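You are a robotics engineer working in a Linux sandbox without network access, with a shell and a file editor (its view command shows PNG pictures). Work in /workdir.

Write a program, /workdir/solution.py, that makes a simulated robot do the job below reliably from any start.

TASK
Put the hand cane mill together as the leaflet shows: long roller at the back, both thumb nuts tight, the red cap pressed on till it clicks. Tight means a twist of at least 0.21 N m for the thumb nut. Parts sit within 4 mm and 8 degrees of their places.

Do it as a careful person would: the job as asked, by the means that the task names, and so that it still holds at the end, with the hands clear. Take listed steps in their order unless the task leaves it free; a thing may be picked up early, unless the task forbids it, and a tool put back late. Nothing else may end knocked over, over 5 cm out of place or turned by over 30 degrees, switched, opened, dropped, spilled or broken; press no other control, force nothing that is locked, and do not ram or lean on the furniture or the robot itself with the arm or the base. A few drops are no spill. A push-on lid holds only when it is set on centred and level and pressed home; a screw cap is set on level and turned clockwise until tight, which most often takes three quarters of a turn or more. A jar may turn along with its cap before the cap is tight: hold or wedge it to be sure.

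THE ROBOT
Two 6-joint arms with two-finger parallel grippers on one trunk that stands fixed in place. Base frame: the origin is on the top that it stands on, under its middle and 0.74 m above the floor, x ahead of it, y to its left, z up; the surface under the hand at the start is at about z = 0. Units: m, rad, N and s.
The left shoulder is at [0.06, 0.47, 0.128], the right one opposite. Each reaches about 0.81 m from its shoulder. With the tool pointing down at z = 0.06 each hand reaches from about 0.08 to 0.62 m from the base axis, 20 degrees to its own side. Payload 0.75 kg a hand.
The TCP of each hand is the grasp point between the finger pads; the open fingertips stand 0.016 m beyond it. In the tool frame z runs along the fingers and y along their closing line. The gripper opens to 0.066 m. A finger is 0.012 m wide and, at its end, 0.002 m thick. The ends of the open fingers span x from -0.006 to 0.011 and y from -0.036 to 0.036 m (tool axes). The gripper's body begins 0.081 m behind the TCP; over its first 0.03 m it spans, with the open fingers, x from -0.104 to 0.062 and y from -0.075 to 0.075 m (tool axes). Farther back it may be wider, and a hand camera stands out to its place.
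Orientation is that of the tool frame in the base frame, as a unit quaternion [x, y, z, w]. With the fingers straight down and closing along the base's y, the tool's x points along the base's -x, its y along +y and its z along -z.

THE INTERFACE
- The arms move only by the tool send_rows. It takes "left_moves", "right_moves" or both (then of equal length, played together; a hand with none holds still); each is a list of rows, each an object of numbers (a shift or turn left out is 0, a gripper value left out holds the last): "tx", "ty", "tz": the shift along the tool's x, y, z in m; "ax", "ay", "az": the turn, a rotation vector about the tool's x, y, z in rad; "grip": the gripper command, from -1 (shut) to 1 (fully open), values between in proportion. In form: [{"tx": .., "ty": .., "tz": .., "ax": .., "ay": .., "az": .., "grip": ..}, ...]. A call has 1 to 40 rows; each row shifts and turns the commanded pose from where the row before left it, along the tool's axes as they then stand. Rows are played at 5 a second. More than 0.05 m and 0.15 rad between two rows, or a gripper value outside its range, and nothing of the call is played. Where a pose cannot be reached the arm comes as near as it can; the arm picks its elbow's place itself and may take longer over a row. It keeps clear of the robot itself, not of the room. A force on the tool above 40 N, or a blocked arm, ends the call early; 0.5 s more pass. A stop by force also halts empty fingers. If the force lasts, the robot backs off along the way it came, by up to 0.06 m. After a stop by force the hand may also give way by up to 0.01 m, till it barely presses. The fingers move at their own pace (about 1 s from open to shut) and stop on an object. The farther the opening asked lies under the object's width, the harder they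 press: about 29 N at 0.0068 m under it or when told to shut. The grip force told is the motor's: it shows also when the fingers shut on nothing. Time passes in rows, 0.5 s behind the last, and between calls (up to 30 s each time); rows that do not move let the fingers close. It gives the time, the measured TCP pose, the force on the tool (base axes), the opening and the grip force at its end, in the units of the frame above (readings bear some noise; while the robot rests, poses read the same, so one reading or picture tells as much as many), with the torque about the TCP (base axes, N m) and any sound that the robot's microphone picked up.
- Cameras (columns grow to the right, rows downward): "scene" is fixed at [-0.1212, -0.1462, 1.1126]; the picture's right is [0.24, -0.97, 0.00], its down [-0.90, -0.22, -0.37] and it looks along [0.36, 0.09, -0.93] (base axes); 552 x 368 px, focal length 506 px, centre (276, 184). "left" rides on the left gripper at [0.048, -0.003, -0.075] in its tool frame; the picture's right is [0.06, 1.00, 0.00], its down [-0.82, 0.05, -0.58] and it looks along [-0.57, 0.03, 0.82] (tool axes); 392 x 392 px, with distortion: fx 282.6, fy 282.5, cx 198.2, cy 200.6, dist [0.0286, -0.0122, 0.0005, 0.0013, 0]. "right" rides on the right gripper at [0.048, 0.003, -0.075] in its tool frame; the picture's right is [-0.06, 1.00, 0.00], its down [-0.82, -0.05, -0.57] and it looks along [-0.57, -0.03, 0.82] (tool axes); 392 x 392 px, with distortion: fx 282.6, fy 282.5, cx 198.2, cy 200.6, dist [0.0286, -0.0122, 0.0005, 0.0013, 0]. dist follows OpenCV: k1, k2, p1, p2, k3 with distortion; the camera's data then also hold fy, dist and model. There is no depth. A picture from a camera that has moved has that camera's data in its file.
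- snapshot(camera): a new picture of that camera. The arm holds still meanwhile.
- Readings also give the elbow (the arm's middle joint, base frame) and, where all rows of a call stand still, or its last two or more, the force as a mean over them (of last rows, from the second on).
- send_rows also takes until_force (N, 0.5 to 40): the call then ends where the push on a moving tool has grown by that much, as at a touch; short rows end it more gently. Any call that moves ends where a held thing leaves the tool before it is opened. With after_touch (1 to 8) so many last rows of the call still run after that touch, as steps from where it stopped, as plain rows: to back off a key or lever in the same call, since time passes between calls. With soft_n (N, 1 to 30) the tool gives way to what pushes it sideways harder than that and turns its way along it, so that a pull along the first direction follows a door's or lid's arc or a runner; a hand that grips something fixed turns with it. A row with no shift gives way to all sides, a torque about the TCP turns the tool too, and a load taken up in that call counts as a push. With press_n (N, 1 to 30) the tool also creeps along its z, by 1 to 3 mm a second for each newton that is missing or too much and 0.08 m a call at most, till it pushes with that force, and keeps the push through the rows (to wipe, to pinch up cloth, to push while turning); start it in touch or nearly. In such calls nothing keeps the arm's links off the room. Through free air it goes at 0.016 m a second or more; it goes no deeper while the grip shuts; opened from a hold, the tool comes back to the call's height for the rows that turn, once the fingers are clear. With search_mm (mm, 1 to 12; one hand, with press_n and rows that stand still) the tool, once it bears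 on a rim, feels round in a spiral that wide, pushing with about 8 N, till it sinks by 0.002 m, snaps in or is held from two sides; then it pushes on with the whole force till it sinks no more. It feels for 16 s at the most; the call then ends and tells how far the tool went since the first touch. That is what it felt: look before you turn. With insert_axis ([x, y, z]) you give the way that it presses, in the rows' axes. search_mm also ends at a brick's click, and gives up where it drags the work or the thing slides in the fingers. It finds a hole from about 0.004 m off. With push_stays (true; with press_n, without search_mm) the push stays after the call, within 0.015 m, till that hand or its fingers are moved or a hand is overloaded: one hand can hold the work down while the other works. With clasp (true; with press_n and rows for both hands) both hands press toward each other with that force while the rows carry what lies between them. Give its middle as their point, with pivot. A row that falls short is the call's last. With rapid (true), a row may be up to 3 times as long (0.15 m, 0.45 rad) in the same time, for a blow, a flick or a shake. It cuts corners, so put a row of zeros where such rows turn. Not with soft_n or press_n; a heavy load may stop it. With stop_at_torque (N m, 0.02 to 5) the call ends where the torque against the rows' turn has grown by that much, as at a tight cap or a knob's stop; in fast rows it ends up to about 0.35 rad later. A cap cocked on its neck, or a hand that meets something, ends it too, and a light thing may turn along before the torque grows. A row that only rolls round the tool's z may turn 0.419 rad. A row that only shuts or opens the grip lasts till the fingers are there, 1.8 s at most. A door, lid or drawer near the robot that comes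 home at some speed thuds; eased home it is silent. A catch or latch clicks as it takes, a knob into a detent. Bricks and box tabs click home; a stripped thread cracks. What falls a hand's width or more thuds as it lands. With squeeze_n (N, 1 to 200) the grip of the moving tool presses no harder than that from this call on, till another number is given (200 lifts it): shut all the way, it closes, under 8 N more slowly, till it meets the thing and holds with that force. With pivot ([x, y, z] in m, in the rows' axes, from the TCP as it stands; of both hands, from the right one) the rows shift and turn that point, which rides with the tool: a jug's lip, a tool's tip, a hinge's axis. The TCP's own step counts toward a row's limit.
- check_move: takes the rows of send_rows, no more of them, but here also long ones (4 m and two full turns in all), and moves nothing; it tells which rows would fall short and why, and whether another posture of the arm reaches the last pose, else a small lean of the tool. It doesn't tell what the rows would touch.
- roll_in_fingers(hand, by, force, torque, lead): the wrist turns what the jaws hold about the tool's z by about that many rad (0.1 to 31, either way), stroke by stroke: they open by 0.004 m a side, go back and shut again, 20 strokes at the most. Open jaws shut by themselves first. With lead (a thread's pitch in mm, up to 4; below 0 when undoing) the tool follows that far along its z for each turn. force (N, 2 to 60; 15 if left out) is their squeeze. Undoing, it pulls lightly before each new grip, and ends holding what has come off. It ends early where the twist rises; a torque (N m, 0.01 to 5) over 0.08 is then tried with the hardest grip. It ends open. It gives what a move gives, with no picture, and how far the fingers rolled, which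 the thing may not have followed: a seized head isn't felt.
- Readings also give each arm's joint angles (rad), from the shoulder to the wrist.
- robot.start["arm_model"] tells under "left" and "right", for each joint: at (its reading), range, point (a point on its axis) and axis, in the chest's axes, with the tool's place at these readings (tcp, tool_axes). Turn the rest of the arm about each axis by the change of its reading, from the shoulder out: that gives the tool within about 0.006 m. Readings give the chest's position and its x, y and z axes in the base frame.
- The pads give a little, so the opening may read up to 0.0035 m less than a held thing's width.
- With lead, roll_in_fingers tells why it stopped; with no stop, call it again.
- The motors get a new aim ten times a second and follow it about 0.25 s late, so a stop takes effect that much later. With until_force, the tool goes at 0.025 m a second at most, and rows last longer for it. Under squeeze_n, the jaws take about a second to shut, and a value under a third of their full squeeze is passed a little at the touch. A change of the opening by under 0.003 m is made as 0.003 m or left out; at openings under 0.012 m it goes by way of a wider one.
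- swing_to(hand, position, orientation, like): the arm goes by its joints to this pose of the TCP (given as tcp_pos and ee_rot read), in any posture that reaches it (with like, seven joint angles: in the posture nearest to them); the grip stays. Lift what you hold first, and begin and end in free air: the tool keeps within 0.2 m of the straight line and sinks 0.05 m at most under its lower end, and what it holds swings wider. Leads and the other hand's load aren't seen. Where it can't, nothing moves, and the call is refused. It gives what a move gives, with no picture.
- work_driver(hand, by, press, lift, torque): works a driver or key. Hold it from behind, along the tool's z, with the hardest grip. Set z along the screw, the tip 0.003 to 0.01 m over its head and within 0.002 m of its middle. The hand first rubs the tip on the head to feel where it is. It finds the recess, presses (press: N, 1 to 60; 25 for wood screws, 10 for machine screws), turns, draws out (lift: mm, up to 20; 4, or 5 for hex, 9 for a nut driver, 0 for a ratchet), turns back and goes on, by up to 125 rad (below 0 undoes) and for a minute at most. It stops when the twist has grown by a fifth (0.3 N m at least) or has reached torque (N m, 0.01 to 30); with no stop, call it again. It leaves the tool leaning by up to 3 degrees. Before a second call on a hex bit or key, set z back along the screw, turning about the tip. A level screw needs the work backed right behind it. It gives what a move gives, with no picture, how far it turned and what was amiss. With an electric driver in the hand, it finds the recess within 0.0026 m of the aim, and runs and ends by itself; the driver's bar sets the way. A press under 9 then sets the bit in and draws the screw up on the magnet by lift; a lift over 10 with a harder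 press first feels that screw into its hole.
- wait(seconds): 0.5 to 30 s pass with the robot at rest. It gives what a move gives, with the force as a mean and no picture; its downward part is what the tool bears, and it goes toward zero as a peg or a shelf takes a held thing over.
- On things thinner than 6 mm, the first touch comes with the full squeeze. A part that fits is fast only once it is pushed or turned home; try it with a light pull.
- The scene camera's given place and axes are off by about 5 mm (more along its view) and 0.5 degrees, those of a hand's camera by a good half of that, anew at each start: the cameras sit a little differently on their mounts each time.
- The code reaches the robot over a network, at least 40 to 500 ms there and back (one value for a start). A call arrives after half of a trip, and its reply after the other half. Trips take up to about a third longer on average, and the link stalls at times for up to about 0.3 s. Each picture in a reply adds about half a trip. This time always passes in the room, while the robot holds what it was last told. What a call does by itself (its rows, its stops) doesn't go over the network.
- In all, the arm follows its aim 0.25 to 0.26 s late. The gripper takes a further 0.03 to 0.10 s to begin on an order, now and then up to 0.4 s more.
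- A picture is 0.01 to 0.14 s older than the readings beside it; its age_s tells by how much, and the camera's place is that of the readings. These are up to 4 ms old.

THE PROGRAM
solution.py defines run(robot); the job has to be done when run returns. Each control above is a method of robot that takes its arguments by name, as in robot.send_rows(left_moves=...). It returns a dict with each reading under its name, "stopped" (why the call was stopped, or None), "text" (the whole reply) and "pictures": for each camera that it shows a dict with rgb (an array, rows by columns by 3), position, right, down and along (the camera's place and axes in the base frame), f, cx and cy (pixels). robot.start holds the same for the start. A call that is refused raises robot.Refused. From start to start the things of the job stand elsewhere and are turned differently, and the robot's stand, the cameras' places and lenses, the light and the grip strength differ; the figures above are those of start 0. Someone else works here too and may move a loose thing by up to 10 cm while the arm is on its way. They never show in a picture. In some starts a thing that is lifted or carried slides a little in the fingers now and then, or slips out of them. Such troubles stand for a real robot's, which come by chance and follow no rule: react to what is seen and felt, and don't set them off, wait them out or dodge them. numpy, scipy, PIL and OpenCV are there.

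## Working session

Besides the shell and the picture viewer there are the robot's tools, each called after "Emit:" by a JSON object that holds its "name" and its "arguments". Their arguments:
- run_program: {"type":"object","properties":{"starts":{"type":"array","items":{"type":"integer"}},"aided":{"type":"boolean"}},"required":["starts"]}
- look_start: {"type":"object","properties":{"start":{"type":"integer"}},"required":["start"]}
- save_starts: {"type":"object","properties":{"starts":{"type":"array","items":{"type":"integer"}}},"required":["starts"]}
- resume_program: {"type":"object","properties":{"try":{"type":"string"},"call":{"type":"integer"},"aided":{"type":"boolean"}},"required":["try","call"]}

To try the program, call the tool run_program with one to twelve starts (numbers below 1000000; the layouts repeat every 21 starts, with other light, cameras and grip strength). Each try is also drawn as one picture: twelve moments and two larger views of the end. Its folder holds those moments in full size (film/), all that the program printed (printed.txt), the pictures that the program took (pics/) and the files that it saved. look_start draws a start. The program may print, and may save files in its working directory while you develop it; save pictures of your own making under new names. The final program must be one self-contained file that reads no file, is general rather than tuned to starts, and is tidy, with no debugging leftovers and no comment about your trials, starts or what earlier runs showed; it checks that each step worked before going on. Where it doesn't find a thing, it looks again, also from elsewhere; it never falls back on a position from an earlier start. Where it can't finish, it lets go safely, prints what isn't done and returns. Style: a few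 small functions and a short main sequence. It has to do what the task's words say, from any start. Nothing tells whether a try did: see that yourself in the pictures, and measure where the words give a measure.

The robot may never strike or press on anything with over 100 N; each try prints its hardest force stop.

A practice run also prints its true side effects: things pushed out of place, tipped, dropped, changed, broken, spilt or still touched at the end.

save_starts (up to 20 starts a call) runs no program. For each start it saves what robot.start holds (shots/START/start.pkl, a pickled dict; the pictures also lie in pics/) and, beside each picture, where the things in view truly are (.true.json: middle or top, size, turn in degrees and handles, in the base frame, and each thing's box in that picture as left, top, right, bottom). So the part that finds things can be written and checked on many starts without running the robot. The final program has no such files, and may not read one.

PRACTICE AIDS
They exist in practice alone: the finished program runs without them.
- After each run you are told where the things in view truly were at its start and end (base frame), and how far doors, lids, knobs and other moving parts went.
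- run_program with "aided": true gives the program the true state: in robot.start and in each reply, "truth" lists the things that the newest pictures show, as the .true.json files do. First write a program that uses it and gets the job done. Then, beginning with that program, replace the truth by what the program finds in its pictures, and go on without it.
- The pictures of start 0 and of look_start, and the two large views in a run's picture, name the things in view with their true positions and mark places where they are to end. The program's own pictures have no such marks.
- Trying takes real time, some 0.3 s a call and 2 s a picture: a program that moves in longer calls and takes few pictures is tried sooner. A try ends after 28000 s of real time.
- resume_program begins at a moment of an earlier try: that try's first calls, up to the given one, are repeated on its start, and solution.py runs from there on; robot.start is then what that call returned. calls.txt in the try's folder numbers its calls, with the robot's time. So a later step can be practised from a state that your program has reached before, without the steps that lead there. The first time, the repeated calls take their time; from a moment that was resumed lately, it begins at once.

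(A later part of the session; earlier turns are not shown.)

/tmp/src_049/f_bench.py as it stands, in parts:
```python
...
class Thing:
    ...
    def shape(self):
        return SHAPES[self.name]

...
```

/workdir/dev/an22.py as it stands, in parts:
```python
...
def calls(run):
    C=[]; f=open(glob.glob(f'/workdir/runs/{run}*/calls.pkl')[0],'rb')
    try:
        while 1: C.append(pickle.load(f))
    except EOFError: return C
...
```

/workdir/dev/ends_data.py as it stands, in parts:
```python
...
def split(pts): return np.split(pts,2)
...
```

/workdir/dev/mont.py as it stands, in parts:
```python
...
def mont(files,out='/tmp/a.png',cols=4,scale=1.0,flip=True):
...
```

```bash
cd /workdir; ls runs/050_start89/pics | head -5; ls runs/050_start89/pics | wc -l; cat runs/050_start89/pics/010_*.json | head -40; sed -n 600,640p runs/050_start89/calls.txt; for s in 89 90 92 95; do echo == $s; awk '$4=="snapshot"{n++} $4=="swing_to"{printf "%s(t%d,p%d) ",$1,$2,n}' runs/050_start$s/calls.txt; echo; done; cat dev/mont.py
```

```text
000_left.json
000_left.png
000_right.json
000_right.png
000_scene.json
708
{"position": [0.0987, -0.7404, 0.9172], "right": [0.9796, -0.2012, 0.0], "down": [-0.1632, -0.7943, -0.5851], "along": [0.1177, 0.5732, -0.8109], "f": 315.0, "cx": 276.0, "cy": 184.0, "age_s": 0.085}600 1199.6 s send_rows
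601 1200.9 s send_rows
602 1202.1 s send_rows
603 1205.2 s send_rows
604 1206.4 s send_rows
605 1207.6 s send_rows
606 1208.9 s send_rows
607 1212.3 s send_rows
608 1213.5 s send_rows
609 1214.8 s send_rows
610 1216.0 s send_rows
611 1221.1 s send_rows
612 1222.3 s send_rows
613 1227.8 s send_rows
614 1229.0 s send_rows
615 1230.2 s send_rows
616 1230.3 s snapshot
617 1235.8 s send_rows
618 1237.0 s send_rows
619 1238.3 s send_rows
620 1239.5 s send_rows
621 1242.6 s send_rows
622 1243.8 s send_rows
623 1247.2 s send_rows
624 1248.5 s send_rows
625 1253.5 s send_rows
626 1254.8 s send_rows
627 1260.2 s send_rows
628 1261.5 s send_rows
629 1261.6 s snapshot
630 1268.8 s send_rows
631 1270.0 s send_rows
632 1271.3 s send_rows
633 1272.5 s send_rows
634 1273.8 s send_rows
635 1276.8 s send_rows
636 1278.0 s send_rows
637 1279.3 s send_rows
638 1282.7 s send_rows
639 1284.0 s send_rows
640 1285.2 s send_rows
== 89
2(t1,p1) 4(t2,p2) 1218(t2532,p185) 1360(t2757,p205) 1403(t2849,p205) 1479(t2989,p218) 1517(t3073,p218) 1599(t3209,p232) 
== 90
2(t1,p1) 4(t2,p2) 627(t1204,p144) 665(t1291,p144) 746(t1458,p164) 1022(t2264,p285) 1054(t2339,p297) 1109(t2479,p319) 
== 92
2(t0,p1) 4(t1,p2) 323(t715,p93) 326(t719,p94) 724(t1410,p161) 767(t1504,p161) 812(t1573,p169) 855(t1658,p169) 997(t1896,p197) 
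== 95
2(t0,p1) 4(t1,p2) 426(t881,p128) 464(t972,p135) 707(t1385,p170) 
import cv2, numpy as np, sys, glob
def mont(files,out='/tmp/a.png',cols=4,scale=1.0,flip=True):
    ims=[]
    for f in files:
        im=cv2.imread(f) if isinstance(f,str) else f
        if flip and im.shape[0]==im.shape[1]: im=im[::-1,::-1].copy()
        im=cv2.resize(im,None,fx=scale,fy=scale,interpolation=cv2.INTER_CUBIC)
        if isinstance(f,str): cv2.putText(im,f.split('/')[-1][:-4],(4,14),0,0.5,(0,255,255),1)
        ims.append(im)
    H=max(i.shape[0] for i in ims);W=max(i.shape[1] for i in ims)
    ims=[cv2.copyMakeBorder(i,0,H-i.shape[0],0,W-i.shape[1],0) for i in ims]
    while len(ims)%cols: ims.append(ims[0]*0)
    cv2.imwrite(out,np.vstack([np.hstack(ims[i:i+cols]) for i in range(0,len(ims),cols)]))
if __name__=='__main__':
    mont(sys.argv[3:],cols=int(sys.argv[1]),scale=float(sys.argv[2]))
```

View /workdir/runs/050_start95/film.png

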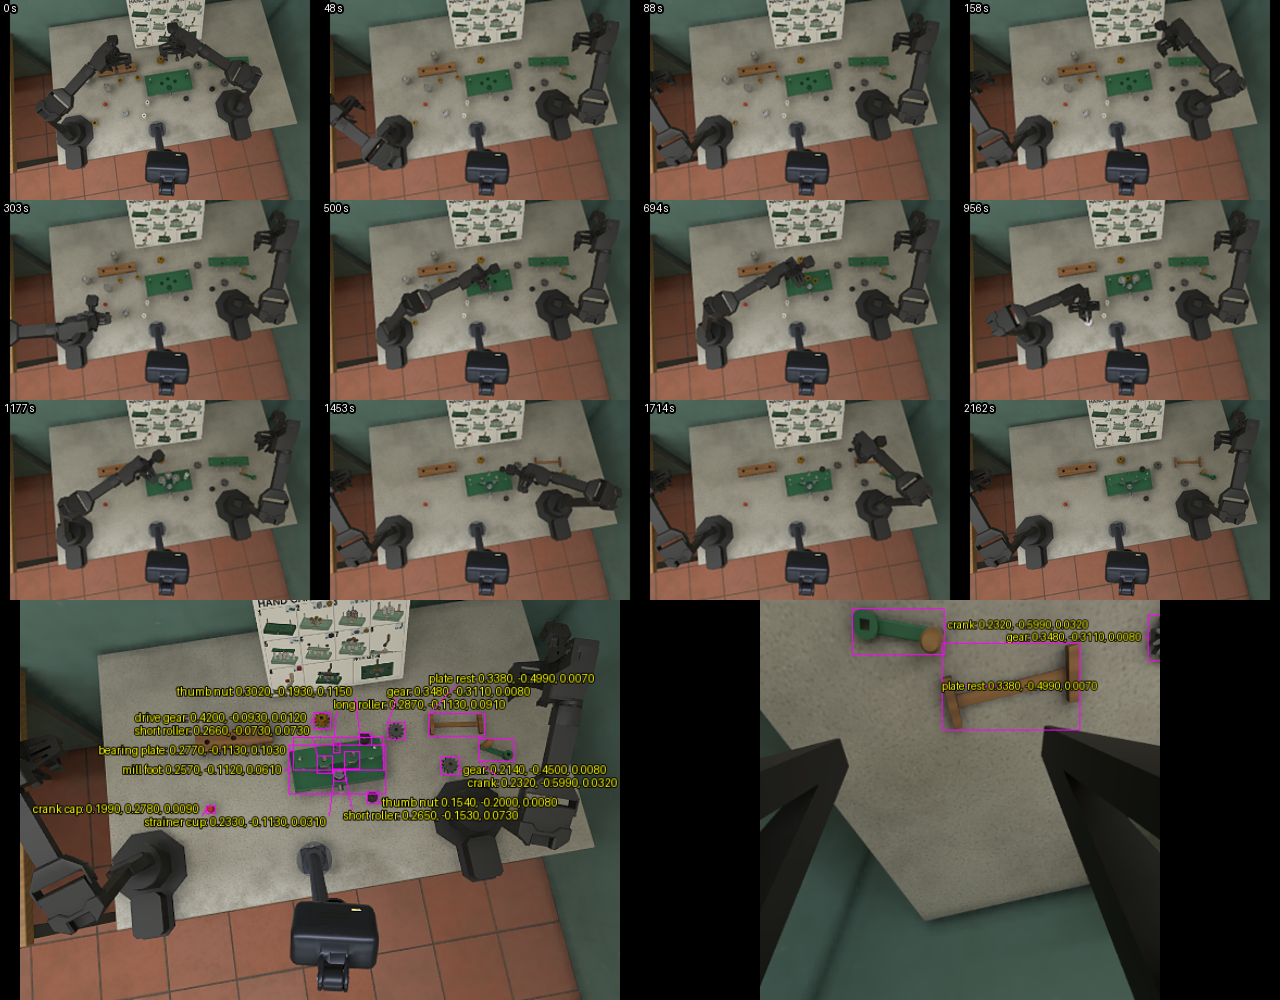

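```bash
cd /workdir; ls runs/050_start95/pics | sed -n '1,16p' | tr '\n' ' '; cat > dev/p.sh <<'E'
#!/bin/bash
# p.sh RUN FROM TO [cols] [scale]
cd /workdir; f=$(for i in $(seq $2 $3); do ls runs/$1/pics/$(printf %03d $i)_*.png 2>/dev/null; done); python3 dev/mont.py ${4:-5} ${5:-0.8} $f
E
chmod +x dev/p.sh; dev/p.sh 050_start95 164 188 5 0.8; sed -n 690,730p runs/050_start95/calls.txt | tr '\n' ';'
```

```text
000_left.json 000_left.png 000_right.json 000_right.png 000_scene.json 000_scene.png 001_left.json 001_left.png 003_right.json 003_right.png 009_scene.json 009_scene.png 012_left.json 012_left.png 014_left.json 014_left.png 690 1357.1 s snapshot;691 1363.6 s send_rows;692 1363.7 s snapshot;693 1367.0 s send_rows;694 1368.4 s send_rows;695 1369.8 s send_rows;696 1371.2 s send_rows;697 1374.2 s send_rows;698 1374.3 s snapshot;699 1376.1 s send_rows;700 1377.3 s send_rows;701 1378.5 s send_rows;702 1379.8 s send_rows;703 1381.0 s send_rows;704 1382.2 s send_rows;705 1383.4 s send_rows;706 1384.6 s send_rows;707 1385.4 s swing_to;708 1386.2 s send_rows;709 1389.2 s send_rows;710 1390.8 s send_rows;711 1393.8 s send_rows;712 1393.9 s snapshot;713 1395.8 s send_rows;714 1395.9 s snapshot;715 1397.6 s send_rows;716 1397.7 s snapshot;717 1400.7 s send_rows;718 1400.8 s snapshot;719 1402.7 s send_rows;720 1402.8 s snapshot;721 1415.8 s send_rows;722 1415.9 s snapshot;723 1422.6 s send_rows;724 1422.7 s snapshot;725 1426.9 s send_rows;726 1427.0 s snapshot;727 1432.1 s send_rows;728 1432.2 s snapshot;729 1442.6 s send_rows;730 1445.2 s send_rows;
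```

View /tmp/a.png

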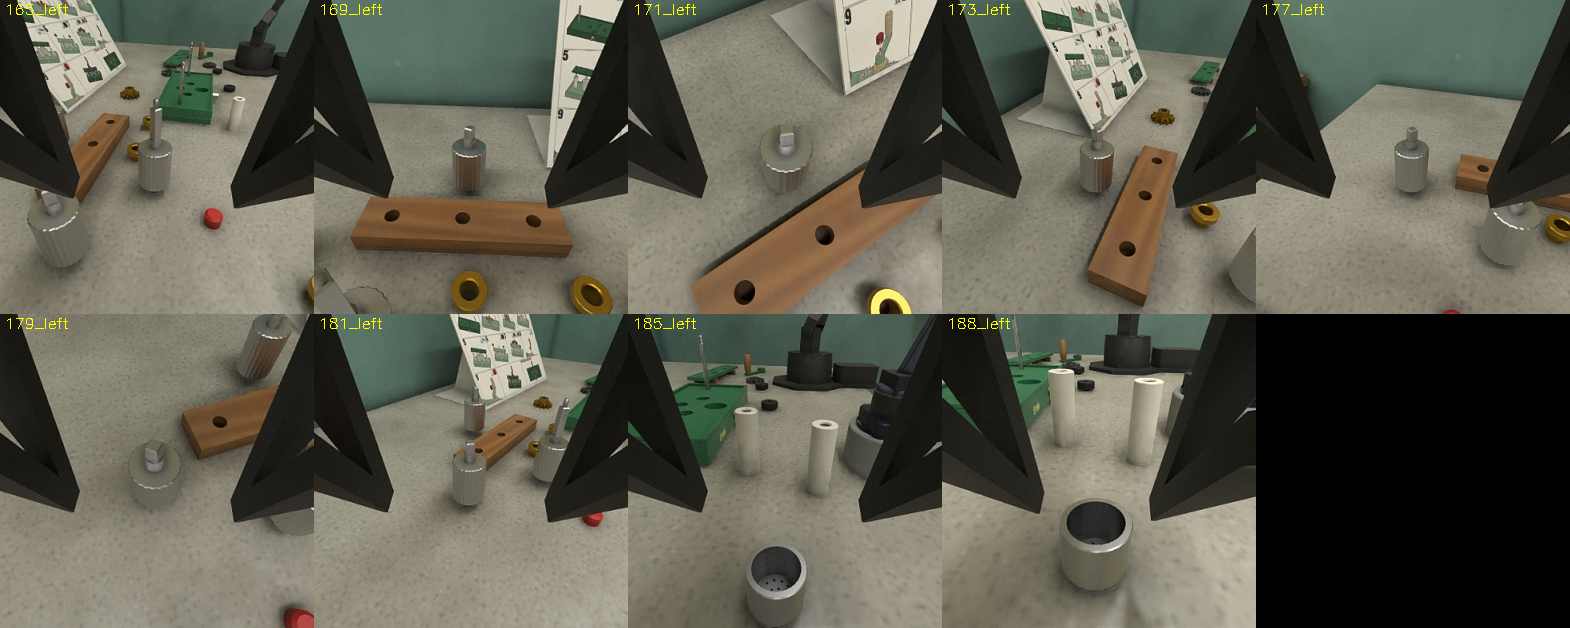

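```bash
cd /workdir; dev/p.sh 050_start95 675 760 5 0.8
```

```text
(no output)
```

View /tmp/a.png

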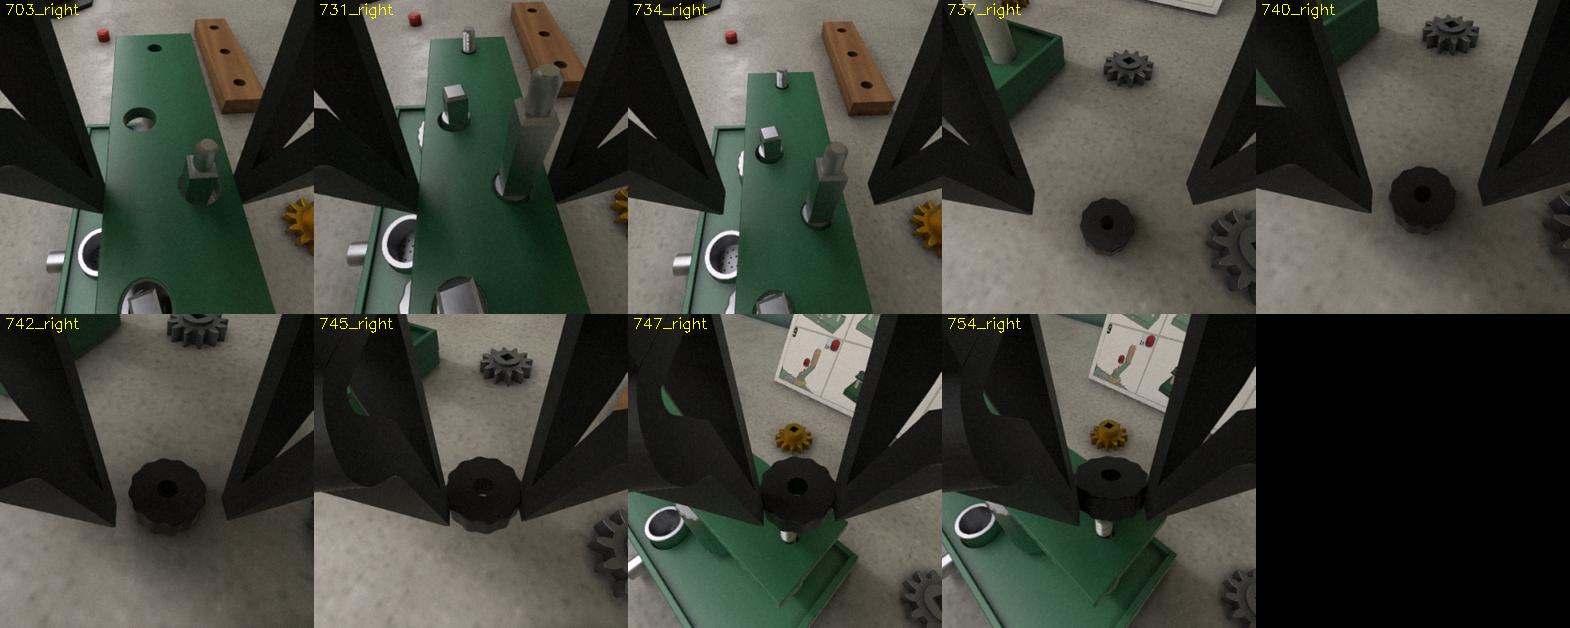

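```bash
cd /workdir; dev/p.sh 050_start95 754 830 6 0.68; ls runs/050_start95/pics/*.png | wc -l; ls runs/050_start95/pics/*.png | tail -1
```

```text
292
runs/050_start95/pics/999_right.png
```

View /tmp/a.png

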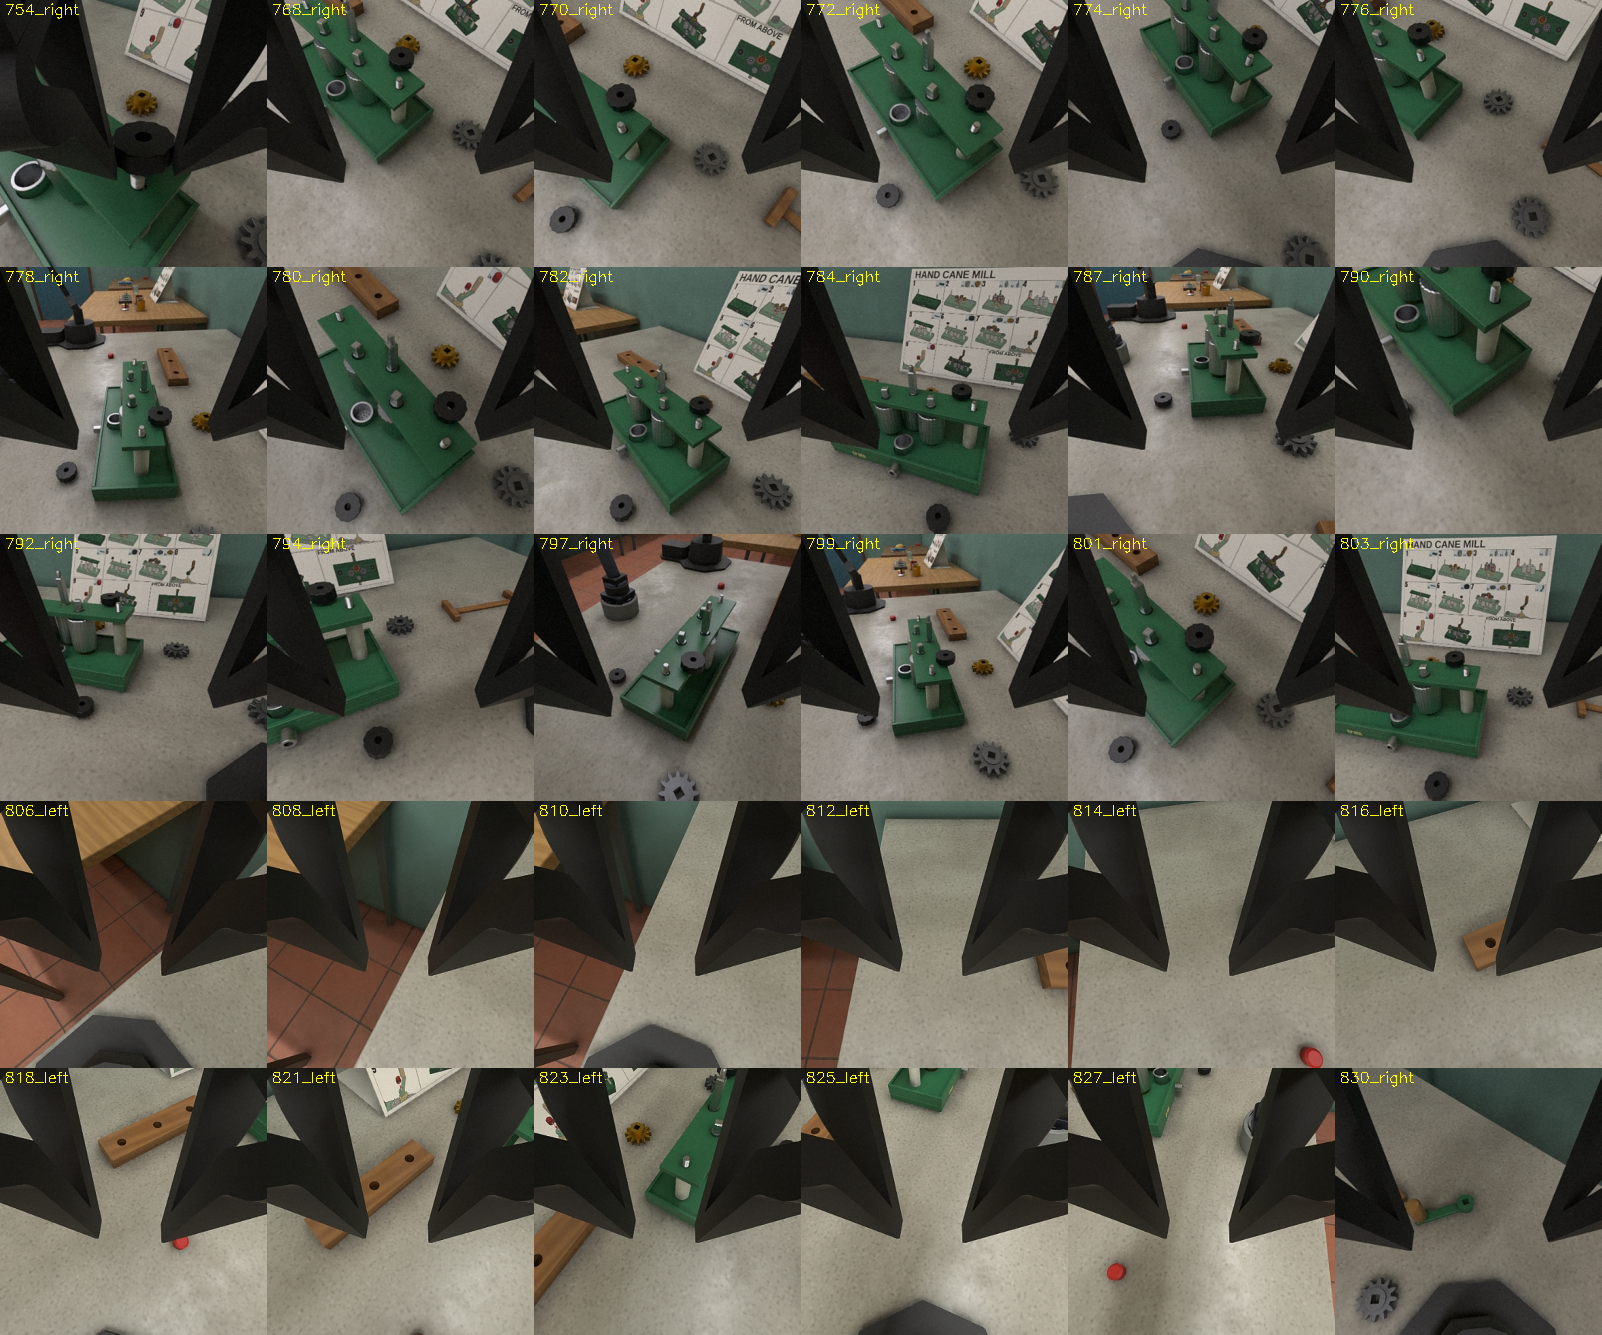

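```bash
cd /workdir; cat > dev/idx.py <<'E'
import sys,glob,os
r='/workdir/runs/'+sys.argv[1]
P=sorted([p for p in glob.glob(r+'/pics/*.png') if not os.path.basename(p).startswith('000_')],key=lambda p:int(os.path.basename(p).split('_')[0]))
C=[l.split() for l in open(r+'/calls.txt')]
S=[c for c in C if c[3]=='snapshot']
if __name__=='__main__':
    from mont import mont
    import cv2
    a,b=int(sys.argv[2]),int(sys.argv[3]); ims=[]
    sc=float(sys.argv[5]) if len(sys.argv)>5 else .8
    print(len(P),len(S))
    for c,p in zip(S,P):
        if a<=int(c[0])<=b:
            im=cv2.imread(p)
            if im.shape[0]==im.shape[1]: im=im[::-1,::-1].copy()
            else: im=cv2.resize(im,(392,261))
            im=cv2.resize(im,None,fx=sc,fy=sc,interpolation=cv2.INTER_CUBIC); cv2.putText(im,f'c{c[0]} {os.path.basename(p)[:-4]}',(4,14),0,0.5,(0,255,255),1); ims.append(im)
    mont(ims,'/tmp/a.png',int(sys.argv[4]) if len(sys.argv)>4 else 5,1.0,flip=False)
E
cd dev; python3 idx.py 050_start90 600 775 6 0.68; cd ..; sed -n 735,750p runs/050_start90/calls.txt | tr '\n' ';'
```

```text
438 438
735 1440.0 s send_rows;736 1443.7 s send_rows;737 1444.9 s send_rows;738 1446.1 s send_rows;739 1447.4 s send_rows;740 1452.4 s send_rows;741 1453.6 s send_rows;742 1454.9 s send_rows;743 1456.1 s send_rows;744 1457.3 s send_rows;745 1457.5 s snapshot;746 1458.5 s swing_to;747 1459.4 s send_rows;748 1461.6 s send_rows;749 1462.7 s send_rows;750 1463.5 s send_rows;
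```

View /tmp/a.png

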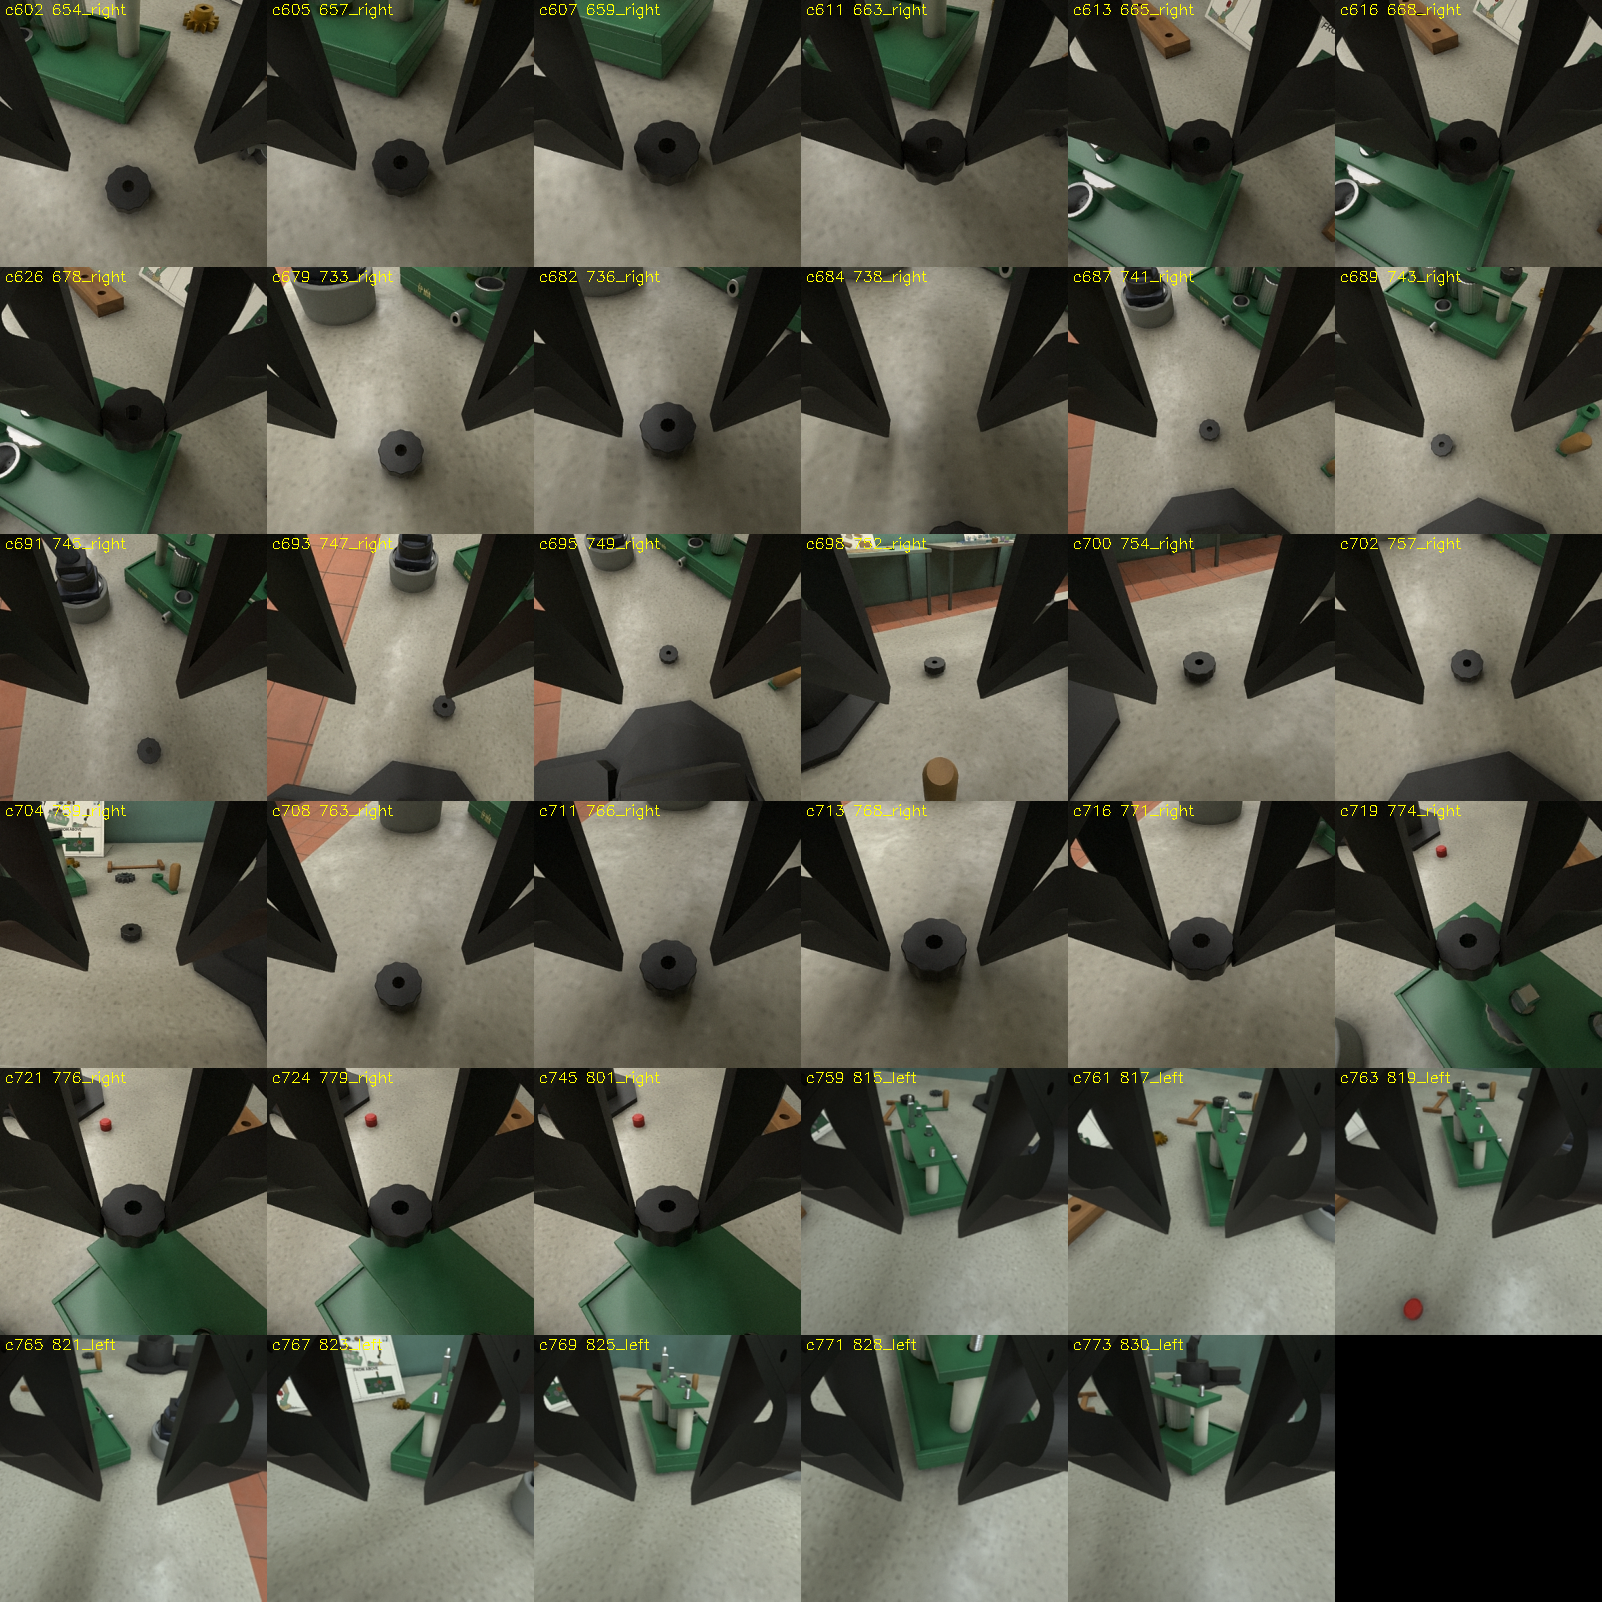

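```bash
cd /workdir/dev; python3 idx.py 050_start90 985 1135 8 0.5; cd ..; sed -n 1010,1024p runs/050_start90/calls.txt | tr '\n' ';'
```

```text
438 438
1010 2239.6 s snapshot;1011 2243.9 s send_rows;1012 2250.3 s send_rows;1013 2250.5 s snapshot;1014 2251.9 s send_rows;1015 2253.8 s send_rows;1016 2253.9 s snapshot;1017 2257.3 s send_rows;1018 2257.5 s snapshot;1019 2259.6 s send_rows;1020 2260.6 s send_rows;1021 2263.9 s send_rows;1022 2264.8 s swing_to;1023 2265.6 s send_rows;1024 2267.6 s send_rows;
```

View /tmp/a.png

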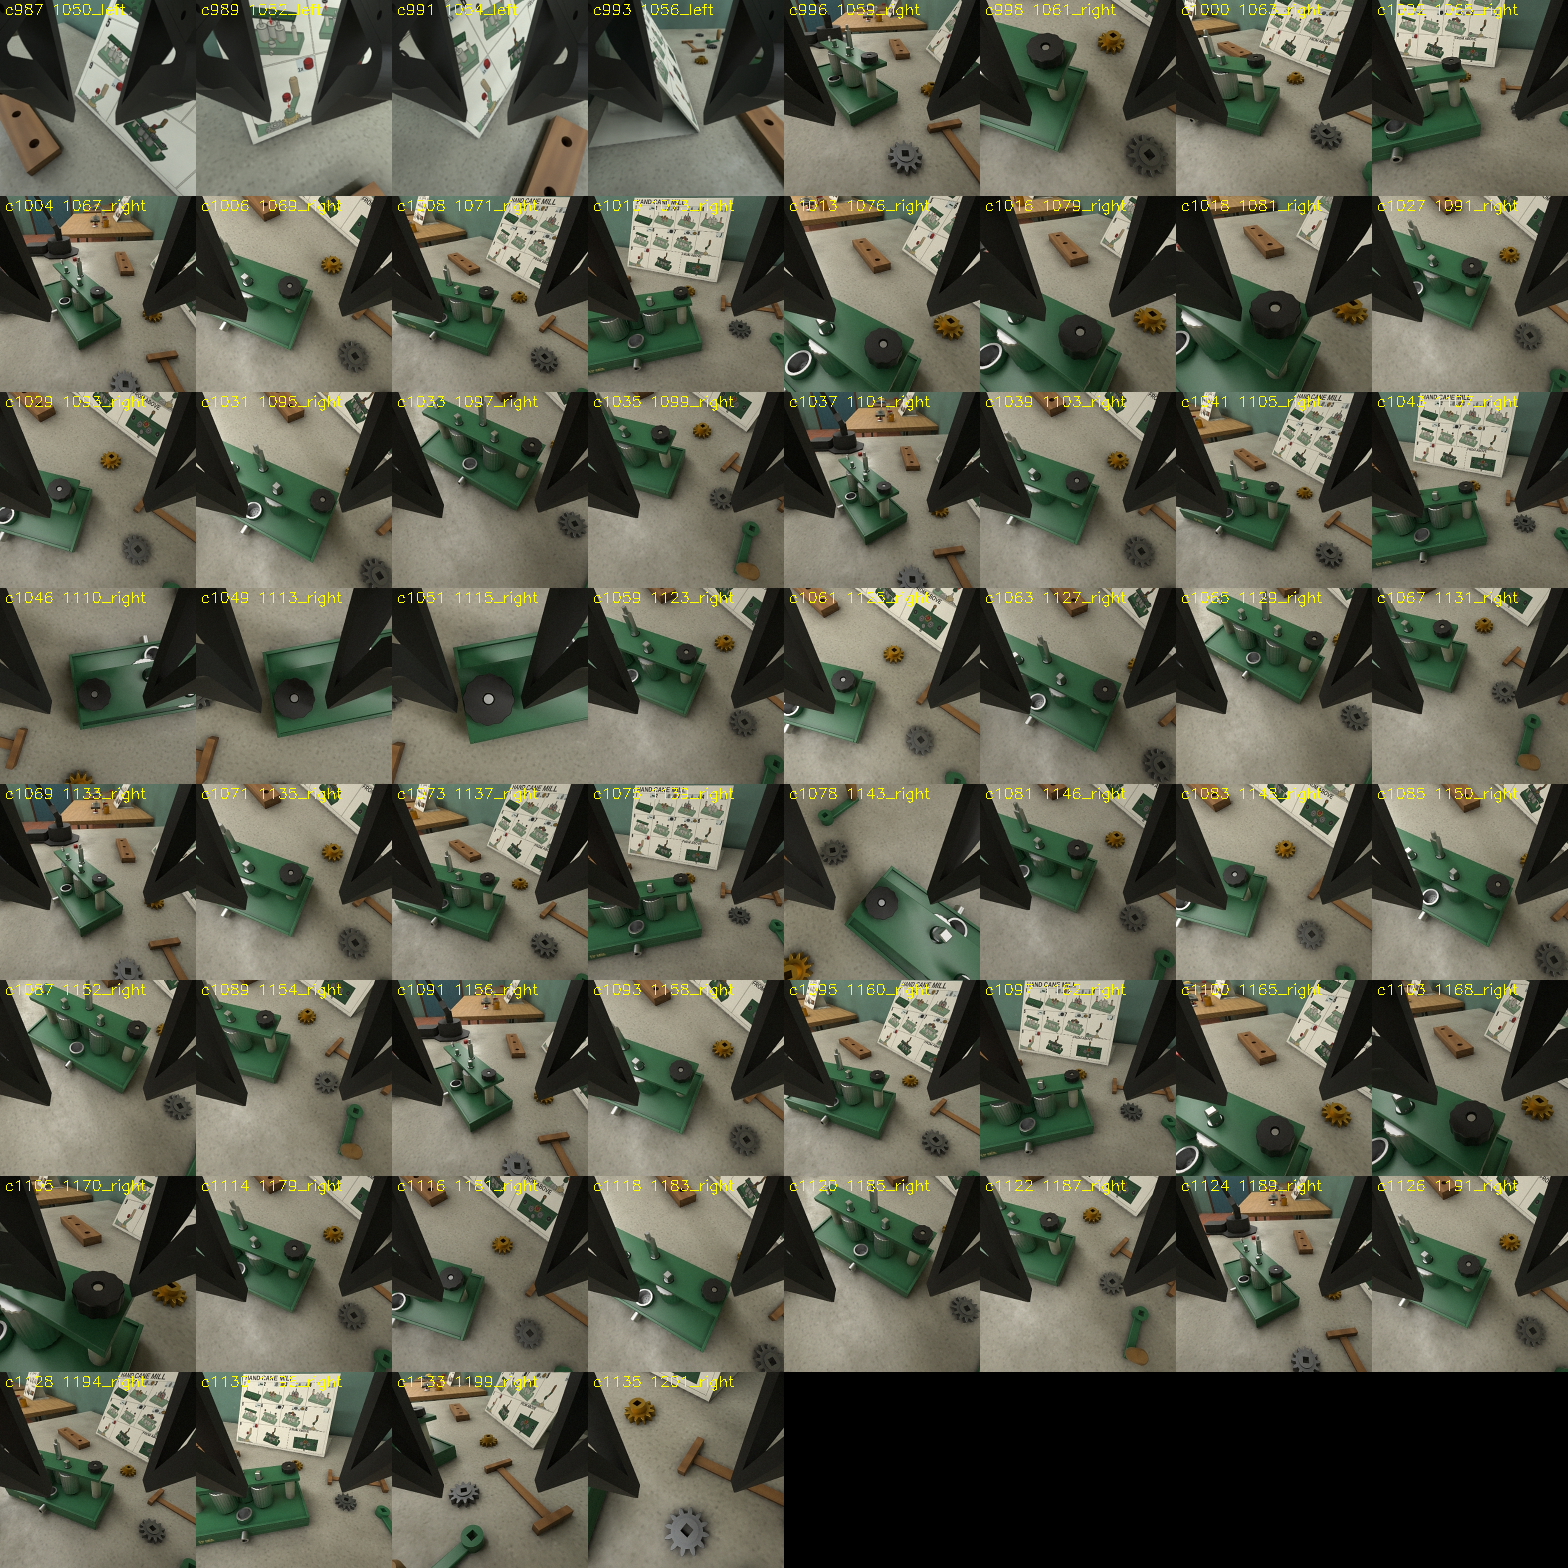

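```bash
cd /workdir/dev; python3 idx.py 050_start89 1560 1680 7 0.58; cp /tmp/a.png /tmp/b.png;  python3 idx.py 050_start92 975 1045 6 0.68; cd ..; sed -n 1585,1602p runs/050_start89/calls.txt | tr '\n' ';'; echo; sed -n 985,1000p runs/050_start92/calls.txt | tr '\n' ';'
```

```text
351 351
287 287
1585 3184.2 s snapshot;1586 3185.7 s send_rows;1587 3187.8 s send_rows;1588 3187.9 s snapshot;1589 3188.8 s send_rows;1590 3191.7 s send_rows;1591 3191.8 s snapshot;1592 3195.3 s send_rows;1593 3195.4 s snapshot;1594 3197.2 s send_rows;1595 3198.9 s send_rows;1596 3202.3 s send_rows;1597 3202.5 s snapshot;1598 3208.6 s send_rows;1599 3209.4 s swing_to;1600 3210.2 s send_rows;1601 3212.3 s send_rows;1602 3213.9 s send_rows;
985 1877.5 s send_rows;986 1878.9 s send_rows;987 1879.0 s snapshot;988 1880.2 s send_rows;989 1881.8 s send_rows;990 1881.8 s snapshot;991 1888.3 s send_rows;992 1888.3 s snapshot;993 1889.5 s send_rows;994 1893.5 s send_rows;995 1893.6 s snapshot;996 1895.7 s send_rows;997 1896.5 s swing_to;998 1897.2 s send_rows;999 1901.0 s send_rows;1000 1902.6 s send_rows;
```

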